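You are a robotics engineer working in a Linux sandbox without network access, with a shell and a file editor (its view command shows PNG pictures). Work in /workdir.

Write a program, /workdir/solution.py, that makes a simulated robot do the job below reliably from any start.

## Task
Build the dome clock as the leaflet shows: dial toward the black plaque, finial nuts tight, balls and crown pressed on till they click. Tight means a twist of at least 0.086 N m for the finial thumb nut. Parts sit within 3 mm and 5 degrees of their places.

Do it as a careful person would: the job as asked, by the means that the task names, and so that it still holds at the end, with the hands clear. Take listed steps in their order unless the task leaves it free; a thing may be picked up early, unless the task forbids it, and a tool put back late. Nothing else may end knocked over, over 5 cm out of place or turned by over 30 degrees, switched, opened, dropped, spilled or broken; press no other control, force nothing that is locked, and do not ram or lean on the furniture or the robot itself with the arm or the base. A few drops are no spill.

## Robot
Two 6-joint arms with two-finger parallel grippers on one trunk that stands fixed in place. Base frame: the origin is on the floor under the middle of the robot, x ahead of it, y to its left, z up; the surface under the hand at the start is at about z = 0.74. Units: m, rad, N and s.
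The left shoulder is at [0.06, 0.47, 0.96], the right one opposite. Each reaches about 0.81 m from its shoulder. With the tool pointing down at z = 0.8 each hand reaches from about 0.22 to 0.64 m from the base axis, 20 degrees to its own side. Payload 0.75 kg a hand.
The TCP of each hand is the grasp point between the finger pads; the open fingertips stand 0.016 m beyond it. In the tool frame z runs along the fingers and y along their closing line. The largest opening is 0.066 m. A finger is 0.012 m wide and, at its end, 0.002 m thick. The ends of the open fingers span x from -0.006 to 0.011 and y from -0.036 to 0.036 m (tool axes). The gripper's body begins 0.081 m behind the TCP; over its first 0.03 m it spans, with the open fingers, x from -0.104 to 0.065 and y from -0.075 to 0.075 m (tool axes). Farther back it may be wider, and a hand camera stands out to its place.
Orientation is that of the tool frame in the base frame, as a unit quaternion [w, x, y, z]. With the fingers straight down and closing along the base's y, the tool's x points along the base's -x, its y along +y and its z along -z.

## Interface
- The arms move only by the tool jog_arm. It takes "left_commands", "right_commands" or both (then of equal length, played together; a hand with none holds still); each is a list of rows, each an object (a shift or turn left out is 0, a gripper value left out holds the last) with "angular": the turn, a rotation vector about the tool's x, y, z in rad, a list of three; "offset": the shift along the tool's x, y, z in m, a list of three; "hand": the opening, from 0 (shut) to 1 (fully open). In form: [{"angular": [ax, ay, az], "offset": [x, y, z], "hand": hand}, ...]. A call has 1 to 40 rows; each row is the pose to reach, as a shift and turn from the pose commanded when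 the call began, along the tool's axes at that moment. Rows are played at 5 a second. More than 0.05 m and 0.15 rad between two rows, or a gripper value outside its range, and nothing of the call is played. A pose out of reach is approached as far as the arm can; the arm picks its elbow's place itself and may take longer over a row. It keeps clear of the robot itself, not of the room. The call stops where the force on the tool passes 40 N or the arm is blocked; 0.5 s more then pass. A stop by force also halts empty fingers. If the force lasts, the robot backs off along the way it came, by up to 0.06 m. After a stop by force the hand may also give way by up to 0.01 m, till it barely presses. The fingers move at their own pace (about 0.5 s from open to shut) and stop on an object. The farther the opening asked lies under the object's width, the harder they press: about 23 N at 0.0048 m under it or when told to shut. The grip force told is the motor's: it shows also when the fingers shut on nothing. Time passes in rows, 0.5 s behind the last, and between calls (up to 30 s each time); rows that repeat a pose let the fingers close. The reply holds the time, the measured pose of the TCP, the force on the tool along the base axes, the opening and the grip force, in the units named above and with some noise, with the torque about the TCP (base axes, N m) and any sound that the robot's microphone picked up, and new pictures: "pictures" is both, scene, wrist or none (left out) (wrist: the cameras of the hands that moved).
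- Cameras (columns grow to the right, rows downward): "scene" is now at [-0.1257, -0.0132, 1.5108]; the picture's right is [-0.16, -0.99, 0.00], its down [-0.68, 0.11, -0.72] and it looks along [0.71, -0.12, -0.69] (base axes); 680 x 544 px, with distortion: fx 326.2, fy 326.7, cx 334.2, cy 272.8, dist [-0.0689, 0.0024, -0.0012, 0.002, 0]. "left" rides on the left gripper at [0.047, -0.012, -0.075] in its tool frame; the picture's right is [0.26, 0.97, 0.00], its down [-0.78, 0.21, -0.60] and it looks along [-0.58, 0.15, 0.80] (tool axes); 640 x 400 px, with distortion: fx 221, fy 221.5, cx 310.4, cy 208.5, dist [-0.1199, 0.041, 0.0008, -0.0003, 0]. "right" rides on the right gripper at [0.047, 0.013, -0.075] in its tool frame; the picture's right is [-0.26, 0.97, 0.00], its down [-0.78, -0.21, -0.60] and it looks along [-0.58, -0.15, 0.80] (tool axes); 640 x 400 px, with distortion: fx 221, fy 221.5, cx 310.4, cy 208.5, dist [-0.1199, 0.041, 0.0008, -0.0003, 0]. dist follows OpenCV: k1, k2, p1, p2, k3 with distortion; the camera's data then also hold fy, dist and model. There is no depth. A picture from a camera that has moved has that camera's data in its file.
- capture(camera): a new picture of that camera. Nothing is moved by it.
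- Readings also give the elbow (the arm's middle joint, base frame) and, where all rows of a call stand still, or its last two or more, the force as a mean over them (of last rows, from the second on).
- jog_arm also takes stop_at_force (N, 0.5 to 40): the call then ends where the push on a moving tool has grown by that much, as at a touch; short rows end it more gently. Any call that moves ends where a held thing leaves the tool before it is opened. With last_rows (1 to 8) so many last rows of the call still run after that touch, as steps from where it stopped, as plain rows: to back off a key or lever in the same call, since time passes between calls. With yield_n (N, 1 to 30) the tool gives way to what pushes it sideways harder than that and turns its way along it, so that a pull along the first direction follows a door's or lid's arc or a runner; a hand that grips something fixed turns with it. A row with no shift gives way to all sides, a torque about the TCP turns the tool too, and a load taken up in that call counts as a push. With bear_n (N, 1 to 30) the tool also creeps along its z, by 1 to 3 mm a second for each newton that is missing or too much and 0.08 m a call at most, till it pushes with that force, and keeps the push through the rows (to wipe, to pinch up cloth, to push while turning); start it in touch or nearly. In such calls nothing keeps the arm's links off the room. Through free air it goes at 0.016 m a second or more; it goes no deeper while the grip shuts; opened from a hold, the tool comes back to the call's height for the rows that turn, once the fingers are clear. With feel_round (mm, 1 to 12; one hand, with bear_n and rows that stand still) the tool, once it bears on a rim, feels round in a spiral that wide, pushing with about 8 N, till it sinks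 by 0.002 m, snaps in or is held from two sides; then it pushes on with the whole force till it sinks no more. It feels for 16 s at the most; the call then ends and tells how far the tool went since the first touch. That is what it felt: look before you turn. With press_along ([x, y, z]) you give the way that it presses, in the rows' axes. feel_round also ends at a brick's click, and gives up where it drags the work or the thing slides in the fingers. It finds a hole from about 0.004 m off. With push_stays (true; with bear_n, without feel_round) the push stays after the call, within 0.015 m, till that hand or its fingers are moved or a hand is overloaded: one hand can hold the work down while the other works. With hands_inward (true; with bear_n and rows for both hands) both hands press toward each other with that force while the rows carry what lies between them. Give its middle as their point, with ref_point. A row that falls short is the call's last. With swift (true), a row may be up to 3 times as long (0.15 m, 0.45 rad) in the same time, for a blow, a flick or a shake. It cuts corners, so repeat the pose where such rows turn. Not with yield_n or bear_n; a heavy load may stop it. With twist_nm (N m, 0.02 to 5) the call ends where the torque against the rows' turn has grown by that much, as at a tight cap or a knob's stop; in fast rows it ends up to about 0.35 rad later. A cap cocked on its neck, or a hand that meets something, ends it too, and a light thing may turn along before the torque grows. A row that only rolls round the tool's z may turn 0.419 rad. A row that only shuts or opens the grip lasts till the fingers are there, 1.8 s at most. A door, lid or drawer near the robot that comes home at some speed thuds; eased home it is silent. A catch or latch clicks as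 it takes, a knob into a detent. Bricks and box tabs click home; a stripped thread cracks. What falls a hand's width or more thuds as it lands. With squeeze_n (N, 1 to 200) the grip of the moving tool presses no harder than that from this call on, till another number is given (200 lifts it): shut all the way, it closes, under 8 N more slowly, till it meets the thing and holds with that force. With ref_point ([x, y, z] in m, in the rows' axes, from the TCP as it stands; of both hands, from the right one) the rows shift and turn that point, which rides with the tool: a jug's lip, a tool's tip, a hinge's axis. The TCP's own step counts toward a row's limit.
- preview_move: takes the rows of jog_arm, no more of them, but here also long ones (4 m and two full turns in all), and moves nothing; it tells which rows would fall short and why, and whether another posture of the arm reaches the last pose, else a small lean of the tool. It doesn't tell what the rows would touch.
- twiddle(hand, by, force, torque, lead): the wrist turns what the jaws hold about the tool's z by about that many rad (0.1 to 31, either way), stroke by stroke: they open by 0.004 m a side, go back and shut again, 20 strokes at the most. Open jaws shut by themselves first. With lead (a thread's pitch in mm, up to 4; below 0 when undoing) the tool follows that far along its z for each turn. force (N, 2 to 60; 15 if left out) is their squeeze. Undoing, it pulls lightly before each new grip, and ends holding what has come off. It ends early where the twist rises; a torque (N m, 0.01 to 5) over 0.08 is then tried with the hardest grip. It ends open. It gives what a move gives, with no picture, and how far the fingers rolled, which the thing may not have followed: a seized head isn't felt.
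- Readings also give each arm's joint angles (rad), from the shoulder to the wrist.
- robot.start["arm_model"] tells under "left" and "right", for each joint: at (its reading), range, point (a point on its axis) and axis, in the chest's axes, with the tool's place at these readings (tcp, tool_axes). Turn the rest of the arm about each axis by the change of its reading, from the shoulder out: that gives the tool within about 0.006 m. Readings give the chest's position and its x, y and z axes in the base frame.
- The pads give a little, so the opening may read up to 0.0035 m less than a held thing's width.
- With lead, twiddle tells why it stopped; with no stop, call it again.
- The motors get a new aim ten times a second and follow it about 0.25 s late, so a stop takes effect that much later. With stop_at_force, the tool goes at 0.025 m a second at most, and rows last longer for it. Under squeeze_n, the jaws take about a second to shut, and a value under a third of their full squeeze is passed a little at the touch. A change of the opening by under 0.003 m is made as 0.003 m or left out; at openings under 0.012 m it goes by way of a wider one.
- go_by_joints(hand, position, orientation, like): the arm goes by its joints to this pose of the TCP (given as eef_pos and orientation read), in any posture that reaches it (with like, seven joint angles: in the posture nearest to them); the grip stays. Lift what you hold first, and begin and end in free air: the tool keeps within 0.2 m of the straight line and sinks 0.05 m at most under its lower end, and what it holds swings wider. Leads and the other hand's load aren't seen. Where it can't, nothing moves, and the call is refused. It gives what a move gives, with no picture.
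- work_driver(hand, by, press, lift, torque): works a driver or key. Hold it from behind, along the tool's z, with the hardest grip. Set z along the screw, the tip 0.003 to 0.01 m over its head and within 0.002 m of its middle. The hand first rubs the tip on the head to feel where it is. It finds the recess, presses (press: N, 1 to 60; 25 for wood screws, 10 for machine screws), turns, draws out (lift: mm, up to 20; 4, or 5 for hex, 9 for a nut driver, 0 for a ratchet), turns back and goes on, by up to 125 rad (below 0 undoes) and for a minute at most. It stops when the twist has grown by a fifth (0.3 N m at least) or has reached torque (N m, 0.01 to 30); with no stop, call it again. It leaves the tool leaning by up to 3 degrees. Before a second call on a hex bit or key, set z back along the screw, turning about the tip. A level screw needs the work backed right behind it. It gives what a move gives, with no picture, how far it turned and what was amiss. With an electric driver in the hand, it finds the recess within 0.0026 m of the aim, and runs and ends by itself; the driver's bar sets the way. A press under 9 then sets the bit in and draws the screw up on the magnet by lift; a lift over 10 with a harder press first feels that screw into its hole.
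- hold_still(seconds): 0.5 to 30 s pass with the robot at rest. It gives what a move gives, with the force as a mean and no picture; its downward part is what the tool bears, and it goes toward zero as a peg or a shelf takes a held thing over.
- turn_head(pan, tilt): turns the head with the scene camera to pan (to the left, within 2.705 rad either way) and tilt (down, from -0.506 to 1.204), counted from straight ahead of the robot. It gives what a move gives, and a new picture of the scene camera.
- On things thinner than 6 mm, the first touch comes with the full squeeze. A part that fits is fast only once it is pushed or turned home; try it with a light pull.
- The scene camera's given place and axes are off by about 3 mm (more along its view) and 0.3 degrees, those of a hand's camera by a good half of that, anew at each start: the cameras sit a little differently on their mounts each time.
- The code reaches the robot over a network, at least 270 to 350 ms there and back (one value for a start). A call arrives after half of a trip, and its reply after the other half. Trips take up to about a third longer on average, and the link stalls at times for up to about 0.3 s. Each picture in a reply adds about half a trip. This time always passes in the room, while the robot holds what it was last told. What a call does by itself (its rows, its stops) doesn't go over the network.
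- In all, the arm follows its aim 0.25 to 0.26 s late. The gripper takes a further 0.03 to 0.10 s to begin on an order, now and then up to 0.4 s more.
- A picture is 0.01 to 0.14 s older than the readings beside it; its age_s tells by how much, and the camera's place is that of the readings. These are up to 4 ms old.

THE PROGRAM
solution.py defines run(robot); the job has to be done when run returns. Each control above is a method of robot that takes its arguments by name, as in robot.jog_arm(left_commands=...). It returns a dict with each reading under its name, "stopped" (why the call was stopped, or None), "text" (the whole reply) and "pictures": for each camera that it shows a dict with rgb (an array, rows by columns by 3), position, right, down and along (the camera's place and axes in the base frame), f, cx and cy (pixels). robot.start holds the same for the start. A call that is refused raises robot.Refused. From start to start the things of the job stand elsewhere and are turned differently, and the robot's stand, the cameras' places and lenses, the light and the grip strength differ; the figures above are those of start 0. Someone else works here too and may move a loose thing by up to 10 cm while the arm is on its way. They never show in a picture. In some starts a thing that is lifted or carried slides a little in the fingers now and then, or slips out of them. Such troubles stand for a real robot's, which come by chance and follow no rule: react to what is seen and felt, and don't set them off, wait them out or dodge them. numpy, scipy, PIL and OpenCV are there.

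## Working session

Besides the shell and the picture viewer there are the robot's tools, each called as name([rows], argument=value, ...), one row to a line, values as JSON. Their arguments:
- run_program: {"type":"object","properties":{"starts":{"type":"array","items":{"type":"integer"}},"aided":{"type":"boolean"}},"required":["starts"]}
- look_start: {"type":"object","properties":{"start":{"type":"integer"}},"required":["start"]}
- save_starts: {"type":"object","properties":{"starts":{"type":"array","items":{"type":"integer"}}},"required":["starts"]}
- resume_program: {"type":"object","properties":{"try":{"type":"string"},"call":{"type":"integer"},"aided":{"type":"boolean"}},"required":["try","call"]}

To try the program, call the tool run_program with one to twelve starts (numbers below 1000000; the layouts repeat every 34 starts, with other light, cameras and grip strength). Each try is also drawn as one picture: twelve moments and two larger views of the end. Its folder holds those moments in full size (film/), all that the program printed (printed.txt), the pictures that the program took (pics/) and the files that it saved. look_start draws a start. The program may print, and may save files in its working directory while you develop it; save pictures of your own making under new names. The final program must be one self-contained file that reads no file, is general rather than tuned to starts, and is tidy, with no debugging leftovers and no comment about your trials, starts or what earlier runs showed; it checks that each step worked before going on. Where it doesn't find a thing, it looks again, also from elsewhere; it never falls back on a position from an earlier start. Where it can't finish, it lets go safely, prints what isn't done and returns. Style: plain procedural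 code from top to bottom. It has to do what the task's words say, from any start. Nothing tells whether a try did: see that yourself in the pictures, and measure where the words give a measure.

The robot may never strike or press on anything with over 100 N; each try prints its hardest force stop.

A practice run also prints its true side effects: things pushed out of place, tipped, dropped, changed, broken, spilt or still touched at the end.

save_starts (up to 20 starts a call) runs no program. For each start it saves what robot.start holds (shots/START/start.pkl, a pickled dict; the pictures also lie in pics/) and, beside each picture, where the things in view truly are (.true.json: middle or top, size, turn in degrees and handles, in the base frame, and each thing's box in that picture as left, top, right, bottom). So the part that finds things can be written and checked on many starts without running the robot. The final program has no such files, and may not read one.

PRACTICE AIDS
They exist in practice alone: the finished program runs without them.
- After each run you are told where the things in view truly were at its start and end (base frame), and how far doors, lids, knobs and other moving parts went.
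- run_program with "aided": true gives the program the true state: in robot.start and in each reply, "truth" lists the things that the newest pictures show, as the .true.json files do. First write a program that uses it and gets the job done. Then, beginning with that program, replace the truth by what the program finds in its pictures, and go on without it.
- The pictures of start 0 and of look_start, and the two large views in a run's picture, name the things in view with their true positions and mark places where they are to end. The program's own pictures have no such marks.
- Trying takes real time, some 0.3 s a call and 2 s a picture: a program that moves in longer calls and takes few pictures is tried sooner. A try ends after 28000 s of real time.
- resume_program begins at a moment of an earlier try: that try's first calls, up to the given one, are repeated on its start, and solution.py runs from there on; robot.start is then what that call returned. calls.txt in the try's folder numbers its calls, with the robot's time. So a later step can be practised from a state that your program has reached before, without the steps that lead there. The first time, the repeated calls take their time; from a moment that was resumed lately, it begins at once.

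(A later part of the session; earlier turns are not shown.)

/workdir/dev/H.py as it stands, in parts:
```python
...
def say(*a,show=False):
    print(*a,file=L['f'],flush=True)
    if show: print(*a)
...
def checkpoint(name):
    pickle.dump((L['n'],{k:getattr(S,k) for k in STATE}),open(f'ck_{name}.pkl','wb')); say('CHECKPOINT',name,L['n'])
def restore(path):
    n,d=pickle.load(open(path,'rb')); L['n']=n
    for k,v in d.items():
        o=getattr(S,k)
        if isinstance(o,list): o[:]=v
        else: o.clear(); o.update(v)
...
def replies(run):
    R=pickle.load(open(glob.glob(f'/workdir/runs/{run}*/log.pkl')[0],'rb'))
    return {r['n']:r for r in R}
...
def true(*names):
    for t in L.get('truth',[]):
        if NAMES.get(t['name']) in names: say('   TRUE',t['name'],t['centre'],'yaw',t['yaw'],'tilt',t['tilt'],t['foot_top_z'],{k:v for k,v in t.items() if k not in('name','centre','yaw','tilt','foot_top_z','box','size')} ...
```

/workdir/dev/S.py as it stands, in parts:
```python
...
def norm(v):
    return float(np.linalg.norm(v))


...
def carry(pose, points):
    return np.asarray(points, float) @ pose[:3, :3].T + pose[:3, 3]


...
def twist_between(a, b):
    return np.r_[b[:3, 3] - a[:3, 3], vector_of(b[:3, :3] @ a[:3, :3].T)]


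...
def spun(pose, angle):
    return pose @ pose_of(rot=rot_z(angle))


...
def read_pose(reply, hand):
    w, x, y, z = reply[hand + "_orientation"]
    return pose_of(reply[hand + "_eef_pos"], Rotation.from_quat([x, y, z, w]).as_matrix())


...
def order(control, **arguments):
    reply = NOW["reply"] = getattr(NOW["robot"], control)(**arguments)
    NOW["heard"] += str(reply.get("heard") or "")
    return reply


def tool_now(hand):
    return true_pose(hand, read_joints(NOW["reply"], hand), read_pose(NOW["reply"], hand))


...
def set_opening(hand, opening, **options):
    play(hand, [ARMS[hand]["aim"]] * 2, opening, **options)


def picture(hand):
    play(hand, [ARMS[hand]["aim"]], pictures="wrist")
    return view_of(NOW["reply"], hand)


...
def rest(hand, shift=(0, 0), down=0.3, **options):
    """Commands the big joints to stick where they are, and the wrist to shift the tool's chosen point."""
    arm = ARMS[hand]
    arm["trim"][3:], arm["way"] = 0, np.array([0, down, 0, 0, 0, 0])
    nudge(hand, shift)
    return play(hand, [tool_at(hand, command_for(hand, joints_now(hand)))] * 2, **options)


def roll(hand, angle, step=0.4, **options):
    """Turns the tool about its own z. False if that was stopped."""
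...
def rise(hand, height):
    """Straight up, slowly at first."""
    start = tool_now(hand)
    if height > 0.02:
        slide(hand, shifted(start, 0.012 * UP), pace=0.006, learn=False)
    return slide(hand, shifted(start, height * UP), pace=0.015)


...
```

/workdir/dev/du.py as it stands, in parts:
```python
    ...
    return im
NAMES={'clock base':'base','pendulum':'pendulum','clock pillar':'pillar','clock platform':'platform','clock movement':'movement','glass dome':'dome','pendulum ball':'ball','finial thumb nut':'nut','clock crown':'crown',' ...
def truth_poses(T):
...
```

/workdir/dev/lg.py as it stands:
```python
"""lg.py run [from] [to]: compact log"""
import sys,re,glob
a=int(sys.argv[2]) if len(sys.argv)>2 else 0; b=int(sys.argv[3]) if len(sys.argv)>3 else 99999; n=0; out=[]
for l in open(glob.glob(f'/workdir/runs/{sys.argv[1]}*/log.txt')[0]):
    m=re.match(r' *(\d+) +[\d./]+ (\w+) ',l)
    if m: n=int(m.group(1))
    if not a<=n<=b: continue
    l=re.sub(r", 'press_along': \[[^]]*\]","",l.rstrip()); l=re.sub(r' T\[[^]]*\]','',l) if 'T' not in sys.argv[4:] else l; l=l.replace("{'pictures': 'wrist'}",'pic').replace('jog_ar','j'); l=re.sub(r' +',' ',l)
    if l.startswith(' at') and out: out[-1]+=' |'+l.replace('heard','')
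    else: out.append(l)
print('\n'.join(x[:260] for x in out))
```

```bash
cd /workdir; python dev/lg.py 025 218 999 T | cut -c1-200 | sed -e 's/finial thumb nut//' -e "s/{'twist_nm': 0.2}//" -e 's/ [0-9.]*\/[0-9]* / /' -e 's/T\[[-0-9.]*, [-0-9.]*, /T[/' -e 's/tilt 0//' | grep -v "0.537, -0.074" | cut -c1-140
```

```text
 218 j2 L [344. 36. 863.2] F[0.1, 1.5, 1.9] T[-0.1] w14.2 g27.8
 219 j7 L [342.2 37. 862.6] F[-1.8, 2.9, 7.4] T[0.06] w13.9 g28.0 
 220 j2 L [342.1 36.7 861.7] F[2.9, -2.4, -0.4] T[-0.04] w26.1 g0.1
 221 j13 L [341.7 38.3 861. ] F[0.8, -0.5, -0.2] T[-0.04] w26.1 g0.0
 222 j2 L [342.3 37.2 860.7] F[0.6, -2.8, 0.2] T[0.07] w26.1 g0.0
 223 j2 L [343.2 37.2 860.7] F[1.5, -2.7, -0.2] T[0.02] w14.9 g28.3 | at c [343.41 36.56 841.87] x 0.7
 224 j2 L [343.1 37.2 860.7] F[0.4, -1.3, -0.1] T[0.0] w14.9 g28.2
 225 j13 L [342.7 37.1 860. ] F[2.1, -3.6, 2.0] T[0.07] w14.9 g28.1 
 226 j2 L [342. 37.8 859.5] F[0.9, -0.7, -0.7] T[-0.02] w25.7 g0.0
 227 j13 L [340.8 38.2 858.7] F[-0.9, 1.8, -1.3] T[-0.02] w25.7 g0.0
 228 j2 L [342.9 38.3 858.4] F[2.0, -3.4, 2.3] T[0.06] w25.7 g0.0
 229 j2 L [342.8 38.1 859. ] F[2.0, -3.4, 2.4] T[0.0] w14.2 g28.1 | at c [343.06 37.01 841.87] x 1.1
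 230 j2 L [342.8 38.1 859. ] F[2.4, -2.8, 2.9] T[0.01] w14.2 g28.1
 231 j13 L [339.9 38.6 858.8] F[-0.7, 0.1, 2.6] T[0.11] w13.9 g28.0 
 232 j2 L [340.3 38.7 858.8] F[0.3, -0.4, 0.6] T[-0.06] w26.1 g0.1
 233 j13 L [339.9 38.8 858.8] F[1.4, -2.2, 0.7] T[-0.02] w26.1 g0.1
 234 j2 L [341. 38.1 858.5] F[-0.3, 0.2, 0.4] T[0.06] w26.1 g0.0
 235 j2 L [341. 38.2 858.5] F[-0.1, -0.8, 0.3] T[0.04] w26.1 g0.2
 236 j2 L [341.8 37.7 858.1] F[2.3, -3.6, 4.9] T[0.02] w25.7 g0.1
 237 j2 L [341.5 37.4 858.6] F[1.6, -3.0, 2.3] T[-0.02] w14.9 g28.1 | at c [341.75 37.86 841.87] x -0.4
 238 j2 L [341.5 37.5 858.6] F[2.8, -4.5, 2.3] T[-0.07] w14.9 g28.0
 239 j13 L [341.4 37.4 858.6] F[0.2, -0.8, 0.4] T[0.08] w14.9 g28.4 
 240 j2 L [341.4 37.4 858.5] F[1.7, -4.8, 3.0] T[-0.07] w25.7 g0.0
 241 j13 L [342.8 38.9 858.3] F[0.6, -0.9, 1.8] T[-0.04] w26.1 g0.4
 242 j2 L [342.4 39.3 858.4] F[0.1, -0.9, 1.7] T[0.09] w25.7 g0.3
 243 j2 L [342.3 39.3 858.4] F[1.1, -0.2, 1.0] T[0.03] w25.7 g0.7
 244 j2 L [342.3 39.3 858.4] F[2.0, -2.6, 1.5] T[0.05] w25.7 g0.6
 245 j2 L [341.4 38.8 858.6] F[2.6, -3.3, 4.0] T[-0.04] w14.9 g28.2 | at c [341.66 37.37 841.87] x 1.4
 246 j2 L [341.4 38.8 858.6] F[1.6, -2.2, 1.5] T[-0.05] w14.5 g28.1
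 247 j13 L [339.8 38.2 858.6] F[-0.7, -1.1, 0.3] T[0.04] w13.9 g28.0 
 248 j2 L [339.6 38.5 858.4] F[1.8, -3.4, 3.7] T[-0.08] w26.1 g0.0
 249 j13 L [340.1 40.2 858.4] F[0.1, 0.8, 0.2] T[-0.06] w26.1 g0.4
 250 j2 L [340.9 39.4 858.4] F[1.4, -1.4, -0.3] T[-0.03] w26.1 g0.0
 251 j2 L [340.8 39.4 858.4] F[1.2, -0.6, 0.7] T[0.0] w26.1 g0.0
 252 j2 L [340.8 39.4 858.4] F[0.5, -0.1, 0.7] T[-0.03] w26.1 g0.0
 253 j2 L [340.7 39.3 858.7] F[2.1, -2.5, 3.0] T[-0.05] w14.9 g28.1 | at c [340.95 37.6 841.87] x 1.6
 254 j2 L [340.7 39.3 858.6] F[2.0, -3.5, 2.8] T[0.0] w14.9 g28.1
 255 j13 L [338.1 39. 858.5] F[1.8, -3.5, 4.0] T[0.04] w14.5 g27.5 
 256 j2 L [338. 39.1 858.5] F[0.7, -1.2, 1.4] T[-0.05] w25.7 g0.0
 257 j13 L [336.3 38.5 858.3] F[1.8, -2.1, 0.2] T[0.0] w25.7 g0.0
 258 j2 L [339.1 39.4 858.2] F[0.2, 0.2, -0.9] T[0.02] w25.7 g0.0
 259 j2 L [339.7 38.8 858.4] F[3.5, -3.4, -0.4] T[0.01] w25.7 g0.0
 260 j2 L [338.2 38.8 858.9] F[-0.3, -0.3, -0.5] T[-0.05] w14.2 g28.4 | at c [338.52 38.75 841.87] x 0.0
 261 j2 L [338.2 38.8 858.9] F[1.3, -0.4, -0.6] T[-0.08] w14.2 g28.0
 262 j14 L [334.1 38.1 858.6] F[-0.2, -0.4, 4.3] T[0.03] w13.9 g28.3 
 263 j2 L [334.6 38.2 858.7] F[2.0, -3.3, 1.0] T[-0.02] w26.1 g0.1
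 264 j13 L [333.2 38.6 858.1] F[0.6, -0.3, 1.2] T[-0.04] w26.1 g0.1
 265 j2 L [335.4 38.5 858.4] F[1.2, -0.2, 0.8] T[0.04] w26.1 g0.0
 266 j2 L [336.4 37.9 858. ] F[1.6, -2.3, -0.4] T[-0.01] w26.1 g0.6
 267 j2 L [335.2 37.5 859.1] F[1.6, -3.5, -0.1] T[-0.04] w15.2 g28.3 | at c [335.7 37.42 841.87] x 0.1
 268 j2 L [335.2 37.5 859.1] F[2.9, -4.1, -0.2] T[-0.01] w15.2 g27.7
 269 j14 L [333.3 36.8 858.6] F[0.3, -1.3, -0.3] T[0.1] w14.9 g27.7 
 270 j2 L [333.6 37.8 858.7] F[0.4, -0.1, 0.3] T[-0.02] w25.7 g0.0
 271 j13 L [331.1 36.7 858.3] F[0.3, -0.8, 0.0] T[-0.05] w25.7 g0.1
 272 j2 L [333.7 37.8 858.2] F[0.0, -0.3, -0.8] T[-0.05] w25.7 g0.1
 273 j2 L [331.5 36.8 858.1] F[2.1, -1.7, 1.5] T[-0.21] w16.8 g27.9 | at c [332.08 37.6 841.87] x -0.8
 274 j2 L [332.6 36.3 858.1] F[1.4, -2.9, -0.2] T[-0.02] w25.7 g0.1
 275 j2 L [331.9 38.8 858.1] F[0.8, -1.3, -0.4] T[0.0] w25.7 g0.1
 276 j2 L [331.6 39. 858.2] F[2.1, 0.4, -1.4] T[-0.15] w16.5 g27.8 | at c [332.22 37.53 841.87] x 1.5
CHECKPOINT nut8 276
 277 j2 L [331.6 39.1 858.2] F[0.0, 0.2, -1.7] T[-0.15] w16.5 g27.7
 278 j4 L [334.2 41.4 859.4] F[-1.0, -0.5, 1.3] T[-0.12] w14.2 g28.0  stopped in row 3 (left hand): the torque grew by the amount asked; the
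 279 j1 L [334.1 41.4 859.4] F[0.2, 0.2, 0.0] T[-0.1] w14.2 g28.4 pic
 TRUE clock base [0.38, 0.026, 0.796] yaw 167.0  [0.74, 0.853] {}
 TRUE  [0.332, 0.036, 0.856] yaw 44.0  [0.842, 0.87] {}
heard
 280 j2 L [334.8 41.9 860.1] F[2.6, -3.2, -2.0] T[-0.07] w26.1 g0.0
 281 j1 L [334.6 41.8 860.5] F[1.0, -1.9, -0.8] T[-0.02] w26.1 g0.0
 282 j2 L [333.2 39.8 861. ] F[1.3, -1.8, -1.7] T[-0.09] w26.1 g0.1
 283 j2 L [333.2 39.5 861.4] F[0.6, 0.3, -1.9] T[-0.01] w26.1 g0.1
 284 j2 L [332.9 39.2 862.2] F[1.7, -2.0, -2.5] T[-0.07] w26.1 g0.0
 285 j2 L [331.5 38.8 862.4] F[1.4, -2.4, 0.0] T[-0.07] w15.2 g28.0 | at c [332.05 37.22 841.87] x 1.6
 286 j2 L [331.5 38.8 862.2] F[1.7, -3.6, 0.2] T[-0.08] w15.2 g27.4
 287 j4 L [333.8 40.5 862.8] F[1.4, -2.1, -1.8] T[0.18] w14.9 g28.0 
 288 j4 L [329.8 37. 863.4] F[-0.6, -2.6, 0.1] T[0.16] w14.5 g28.0 
 289 j4 L [325.5 37.1 863.4] F[-2.4, 1.1, -0.2] T[0.15] w15.2 g27.7 
 290 j4 L [318.7 33.3 866.2] F[-1.5, 1.3, -0.9] T[0.02] w0.0 g21.0  stopped in row 4 (left hand): the held thing left the tool; the commande
 291 j1 L [318.3 33.3 865.9] F[-2.1, 1.1, -0.6] T[0.03] w0.0 g20.7 pic
 TRUE clock base [0.382, 0.018, 0.798] yaw 163.0 tilt 2 [0.739, 0.857] {}
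 TRUE  [0.337, 0.031, 0.859] yaw 13.0 tilt 2 [0.845, 0.873] {}
heard
 292 j2 L [314. 31.8 865.7] F[-0.5, -1.8, -2.8] T[-0.04] w26.1 g0.1
 293 j4 L [316.8 29.5 889.3] F[0.1, -0.6, -1.9] T[0.04] w26.1 g0.0
 294 j4 L [315.4 30.8 937.4] F[-0.3, 0.2, -2.5] T[0.02] w26.1 g0.0
 295 j1 L [315.5 30.7 937.8] F[-0.7, -0.3, -2.1] T[0.07] w26.1 g0.1 pic
 TRUE clock base [0.381, 0.022, 0.796] yaw 160.0  [0.74, 0.853] {}
 TRUE  [0.335, 0.038, 0.856] yaw 10.0  [0.842, 0.87] {}
CHECKPOINT nutdone 295
real time 169
```

```bash
cd /workdir; cat > solution.py <<'E'
import sys; sys.path.insert(0,'/workdir/dev')
from X import *
@guarded
def run(robot):
    restore('/workdir/runs/025_start46/ck_nut8.pkl'); h='left'; c=np.array([.3322,.0375,.84187]); P=ARMS[h]['point']
    rest(h,opening=.026); roll(h,.26)
    for i in range(5):
        m=(c-carry(tool_now(h),P))[:2]; dz=tool_now(h)[2,3]-.016-c[2]-.004
        if norm(m)<.001 and abs(dz)<.0015: break
        rest(h,m,np.clip(dz/.003,-1,.6))
    set_opening(h,0); rest(h); picture(h); true('nut','base')
    for k in range(22):
        a=.07
        r=S.order('jog_arm',left_commands=[{'angular':[0,0,a]}]*5,pictures='wrist' if k%4==3 else 'none'); ARMS[h]['aim']=spun(ARMS[h]['aim'],a)
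        say('   at lead6 %.0f'%(1e3*twist_between(read_pose(r,h),ARMS[h]['aim'])[5]),[l for l in r['text'].split('\n') if 'mean' in l] if k==0 else '')
        if k%4==3: true('nut','base')
    rest(h,opening=.026); rise(h,.06); picture(h); true('base','nut'); checkpoint('nutdone')
E
echo
```

```text
(no output)
```

resume_program(try="025_start46", call=276, aided=true)

```text
start 46: the program ran to its end; ended at 549 s after 36 calls; force stops 0; side effects: none; picture: runs/026_start46/film.png
truly, at the start (base frame, m): clock base middle [0.392, 0.031, 0.796], turned 172.0 degrees; pendulum middle [0.521, 0.209, 0.772], turned 101.0 degrees; clock pillar middle [0.387, 0.372, 0.783], turned -98.0 degrees; clock pillar middle [0.38, 0.317, 0.783], turned -98.0 degrees; clock platform middle [0.44, 0.33, 0.766], turned -98.0 degrees; clock movement middle [0.478, -0.171, 0.776], turned 145.0 degrees; glass dome middle [0.633, -0.269, 0.851], turned -78.0 degrees; pendulum ball middle [0.43, 0.474, 0.749], turned 40.0 degrees; pendulum ball middle [0.258, 0.04, 0.749], turned -6.0 degrees; pendulum ball middle [0.346, 0.463, 0.749], turned 121.0 degrees; pendulum ball middle [0.566, 0.276, 0.749], turned -46.0 degrees; finial thumb nut middle [0.537, -0.074, 0.748], turned 97.0 degrees; finial thumb nut middle [0.493, -0.102, 0.748], turned 136.0 degrees; clock crown middle [0.237, -0.023, 0.748], turned 57.0 degrees; crown block middle [0.31, -0.24, 0.749], turned -90.0 degrees; clock parts board middle [0.376, 0.288, 0.751], turned -98.0 degrees
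truly, at the end (base frame, m): clock base middle [0.37, 0.022, 0.796], turned 156.0 degrees; pendulum middle [0.369, 0.021, 0.8], turned 65.0 degrees; clock pillar middle [0.413, 0.001, 0.803], turned -161.0 degrees; clock pillar middle [0.324, 0.042, 0.803], turned -148.0 degrees; clock platform middle [0.37, 0.021, 0.844], turned -25.0 degrees; clock movement middle [0.478, -0.171, 0.776], turned 145.0 degrees; glass dome middle [0.633, -0.269, 0.851], turned -78.0 degrees; pendulum ball middle [0.43, 0.474, 0.749], turned 40.0 degrees; pendulum ball middle [0.258, 0.04, 0.749], turned -6.0 degrees; pendulum ball middle [0.346, 0.463, 0.749], turned 121.0 degrees; pendulum ball middle [0.566, 0.276, 0.749], turned -46.0 degrees; finial thumb nut middle [0.537, -0.074, 0.748], turned 97.0 degrees; finial thumb nut middle [0.324, 0.042, 0.856], turned 2.0 degrees; clock crown middle [0.237, -0.023, 0.748], turned 57.0 degrees; clock parts board middle [0.376, 0.288, 0.751], turned -98.0 degrees; crown block middle [0.31, -0.24, 0.749], turned -90.0 degrees
```

```bash
cd /workdir; python dev/lg.py 026 277 999 T | cut -c1-200 | sed -e 's/finial thumb nut//' -e "s/{'twist_nm': 0.2}//" -e 's/ [0-9.]*\/[0-9]* / /' -e 's/T\[[-0-9.]*, [-0-9.]*, /T[/' -e 's/tilt 0.*//' | grep -v "0.537, -0.074" | cut -c1-170; python - <<'E'
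import sys; sys.path.insert(0,'/workdir/dev')
from H import *
R=replies('026'); print(R[295]['text']); print([k for k in R[295]])
E
```

```text
 277 j2 L [331.1 40. 858. ] F[-0.3, 0.9, -0.5] T[0.0] w26.4 g0.0
 278 j1 L [331.3 40.2 857.9] F[0.6, 0.8, 0.8] T[0.06] w26.4 g0.5
 279 j2 L [331.5 39.7 858.3] F[1.3, -2.4, -2.1] T[-0.02] w26.4 g0.1
 280 j2 L [332.2 38.8 860.3] F[3.0, -4.5, -0.9] T[0.0] w26.4 g0.0
 281 j2 L [331.9 39.2 859.8] F[1.9, -5.1, -1.1] T[0.01] w26.4 g0.0
 282 j2 L [331.8 39. 859.8] F[3.5, -5.0, -1.1] T[-0.01] w26.4 g0.1
 283 j2 L [331.7 39. 859.9] F[3.5, -3.5, -0.9] T[-0.01] w26.4 g0.0
 284 j2 L [332.3 39. 860.2] F[4.1, -4.0, 0.5] T[-0.04] w15.2 g27.9
 285 j2 L [333.3 38.9 860.2] F[2.7, -1.9, 1.0] T[-0.05] w15.5 g28.2
 286 j1 L [333.3 38.9 860.2] F[2.1, -2.8, 0.2] T[-0.06] w15.5 g28.0 pic
 TRUE clock base [0.381, 0.026, 0.796] yaw 168.0 
 TRUE  [0.333, 0.035, 0.856] yaw 29.0 
 287 j5 L [333.6 39.1 860.2] F[2.4, -3.6, 1.4] T[0.07] w15.5 g27.7 | at lead6 -11 ['left_mean force: [2.27, -2.64, 0.96]', 'right_mean force: [0.12, 0.01, -0.09]']
 288 j5 L [333.8 39.7 860.1] F[3.4, -3.9, 2.6] T[0.1] w15.2 g28.0 | at lead6 -10
 289 j5 L [334.3 39.9 860.1] F[3.2, -4.6, 1.6] T[0.04] w15.2 g27.9 | at lead6 -10
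 290 j5 L [334.8 40.1 860.1] F[1.8, -1.9, -0.1] T[0.03] w14.9 g27.2 pic | at lead6 -10
 TRUE clock base [0.381, 0.026, 0.797] yaw 168.0 
 TRUE  [0.333, 0.035, 0.856] yaw 29.0 
 291 j5 L [335. 40.1 860.1] F[2.9, -3.1, -0.7] T[0.03] w14.5 g28.2 | at lead6 -14
 292 j5 L [335.4 40.4 860.1] F[2.7, -1.8, 1.3] T[0.05] w14.2 g28.0 | at lead6 -16
 293 j5 L [335.8 40.3 860.1] F[4.2, -3.7, 1.4] T[0.17] w14.2 g27.9 | at lead6 -14
 294 j5 L [334.6 40.6 860.2] F[1.5, -0.4, 0.5] T[0.07] w14.2 g27.6 pic | at lead6 -18
 TRUE clock base [0.379, 0.025, 0.797] yaw 165.0 
 TRUE  [0.331, 0.036, 0.856] yaw 23.0 
 295 j5 L [334.6 40.6 860.2] F[3.4, -1.5, -0.4] T[0.15] w14.2 g28.1 | at lead6 -24
 296 j5 L [334.9 40.3 860.2] F[4.1, -4.2, 2.3] T[0.2] w14.2 g27.7 | at lead6 -18
 297 j5 L [335.5 39.9 860.4] F[3.3, -3.7, 1.6] T[0.2] w14.2 g28.2 | at lead6 -14
 298 j5 L [334. 41.1 860.3] F[0.7, 0.3, 0.2] T[0.2] w14.2 g28.0 pic | at lead6 -20
 TRUE clock base [0.375, 0.024, 0.796] yaw 162.0 
 TRUE  [0.328, 0.038, 0.856] yaw 11.0 
 299 j5 L [334.1 41.2 860.4] F[2.0, -1.6, -0.7] T[0.24] w14.2 g27.9 | at lead6 -14
 300 j5 L [334.4 41.1 860.4] F[2.4, -3.1, 0.8] T[0.2] w14.5 g28.3 | at lead6 -19
 301 j5 L [334.3 40.9 860.5] F[1.9, -2.7, 0.0] T[0.14] w14.5 g27.6 | at lead6 -14
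 302 j5 L [334.5 40.7 860.6] F[2.9, -2.7, -0.4] T[0.21] w14.9 g27.9 pic | at lead6 -20
 TRUE clock base [0.373, 0.023, 0.796] yaw 160.0 
 TRUE  [0.327, 0.039, 0.856] yaw 7.0 
 303 j5 L [335.1 40.5 860.4] F[2.6, -4.4, 0.3] T[0.17] w14.9 g28.0 | at lead6 -13
 304 j5 L [335.5 39.6 860.8] F[4.1, -3.7, -0.2] T[0.04] w14.5 g27.9 | at lead6 -13
 305 j5 L [335.3 39.5 860.8] F[1.8, -1.7, -0.3] T[0.08] w14.2 g27.9 | at lead6 -17
 306 j5 L [335.1 39.4 860.8] F[1.4, -2.1, 0.2] T[0.08] w13.9 g27.7 pic | at lead6 -15
 TRUE clock base [0.371, 0.022, 0.796] yaw 157.0 
 TRUE  [0.326, 0.04, 0.856] yaw 4.0 
 307 j5 L [334.6 39.7 860.8] F[2.3, -0.2, -0.3] T[0.09] w13.5 g28.2 | at lead6 -11
 308 j5 L [334.6 39.2 860.8] F[0.4, -0.9, -0.3] T[0.13] w13.5 g28.4 | at lead6 -13
 309 j2 L [334.9 39.6 860.7] F[0.5, -2.1, 0.0] T[0.0] w26.4 g0.0
 310 j4 L [333.3 42.2 871.3] F[-0.2, -0.7, -2.4] T[0.01] w26.4 g0.0
 311 j5 L [333.9 41.7 920.5] F[0.4, 0.4, -2.2] T[0.03] w26.4 g0.1
 312 j1 L [334. 41.6 921. ] F[0.3, 0.0, -2.5] T[0.06] w26.4 g0.1 pic
 TRUE clock base [0.37, 0.022, 0.796] yaw 156.0 
 TRUE  [0.324, 0.042, 0.856] yaw 2.0 
CHECKPOINT nutdone 312
real time 67
time: 516.6
left_eef_pos: [0.3353, 0.0442, 0.8607]
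left_orientation: [0.018, -0.348, 0.937, -0.006]
left_wrist_force: [3.4, -1.5, -0.4]
left_mean force: [2.24, -1.65, 0.33]
left_wrist_torque: [0.15, 0.19, 0.15]
left_gripper_width: 0.0142
left_gripper_force: 28.1
left_joint angles: [1.009, 0.625, 0.0, 1.316, -0.035, 1.183, 1.731]
left_elbow: [0.1789, 0.2812, 1.169]
right_eef_pos: [0.2103, -0.4554, 1.1168]
right_orientation: [0.072, -0.05, 0.996, 0.004]
right_wrist_force: [-0.8, -0.6, -1.5]
right_mean force: [-0.29, 0.04, 0.1]
right_wrist_torque: [-0.01, 0.0, -0.01]
right_gripper_width: 0.0244
right_gripper_force: 0.1
right_joint angles: [0.094, -0.756, 0.0, 2.004, 0.002, 1.749, -0.007]
right_elbow: [-0.102, -0.4849, 1.2189]
left joints allow a turn about the tool's z of: [4.712, -1.222]
chest position: [-0.0002, -0.0, 0.96]
chest axes: [[1.0, 0.0, -0.0001], [0.0, 1.0, 0.0], [0.0001, 0.0, 1.0]]
head pan, tilt: [0.136, 0.85]
['stopped', 'text', 'time', 'left_eef_pos', 'left_orientation', 'left_wrist_force', 'left_mean force', 'left_wrist_torque', 'left_gripper_width', 'left_gripper_force', 'left_joint angles', 'left_elbow', 'right_eef_pos', 'right_orientation', 'right_wrist_force', 'right_mean force', 'right_wrist_torque', 'right_gripper_width', 'right_gripper_force', 'right_joint angles', 'right_elbow', "left joints allow a turn about the tool's z of", 'chest position', 'chest axes', 'head pan, tilt', 'truth', 'pictures', 'tag', 'n', 'errors', 'args']
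```

```bash
cd /workdir; ls; wc -l src/*.py dev/*.py
```

```text
dev
pics
runs
shots
solution.py
src
start0
tmp
   180 src/a_geometry.py
    85 src/b_arm.py
    87 src/c_parts.py
   228 src/d_vision.py
   161 src/e_world.py
   209 src/f_motion.py
   128 src/g_planning.py
   159 src/h_grips.py
   120 src/i_handling.py
    71 dev/H.py
  1357 dev/S.py
    34 dev/X.py
     4 dev/build.py
    16 dev/cam.py
    45 dev/dl.py
    77 dev/du.py
    27 dev/kin.py
    11 dev/lg.py
    75 dev/modelfit.py
    57 dev/models.py
    77 dev/sfm.py
    10 dev/sheet.py
    13 dev/v.py
  3231 total
```

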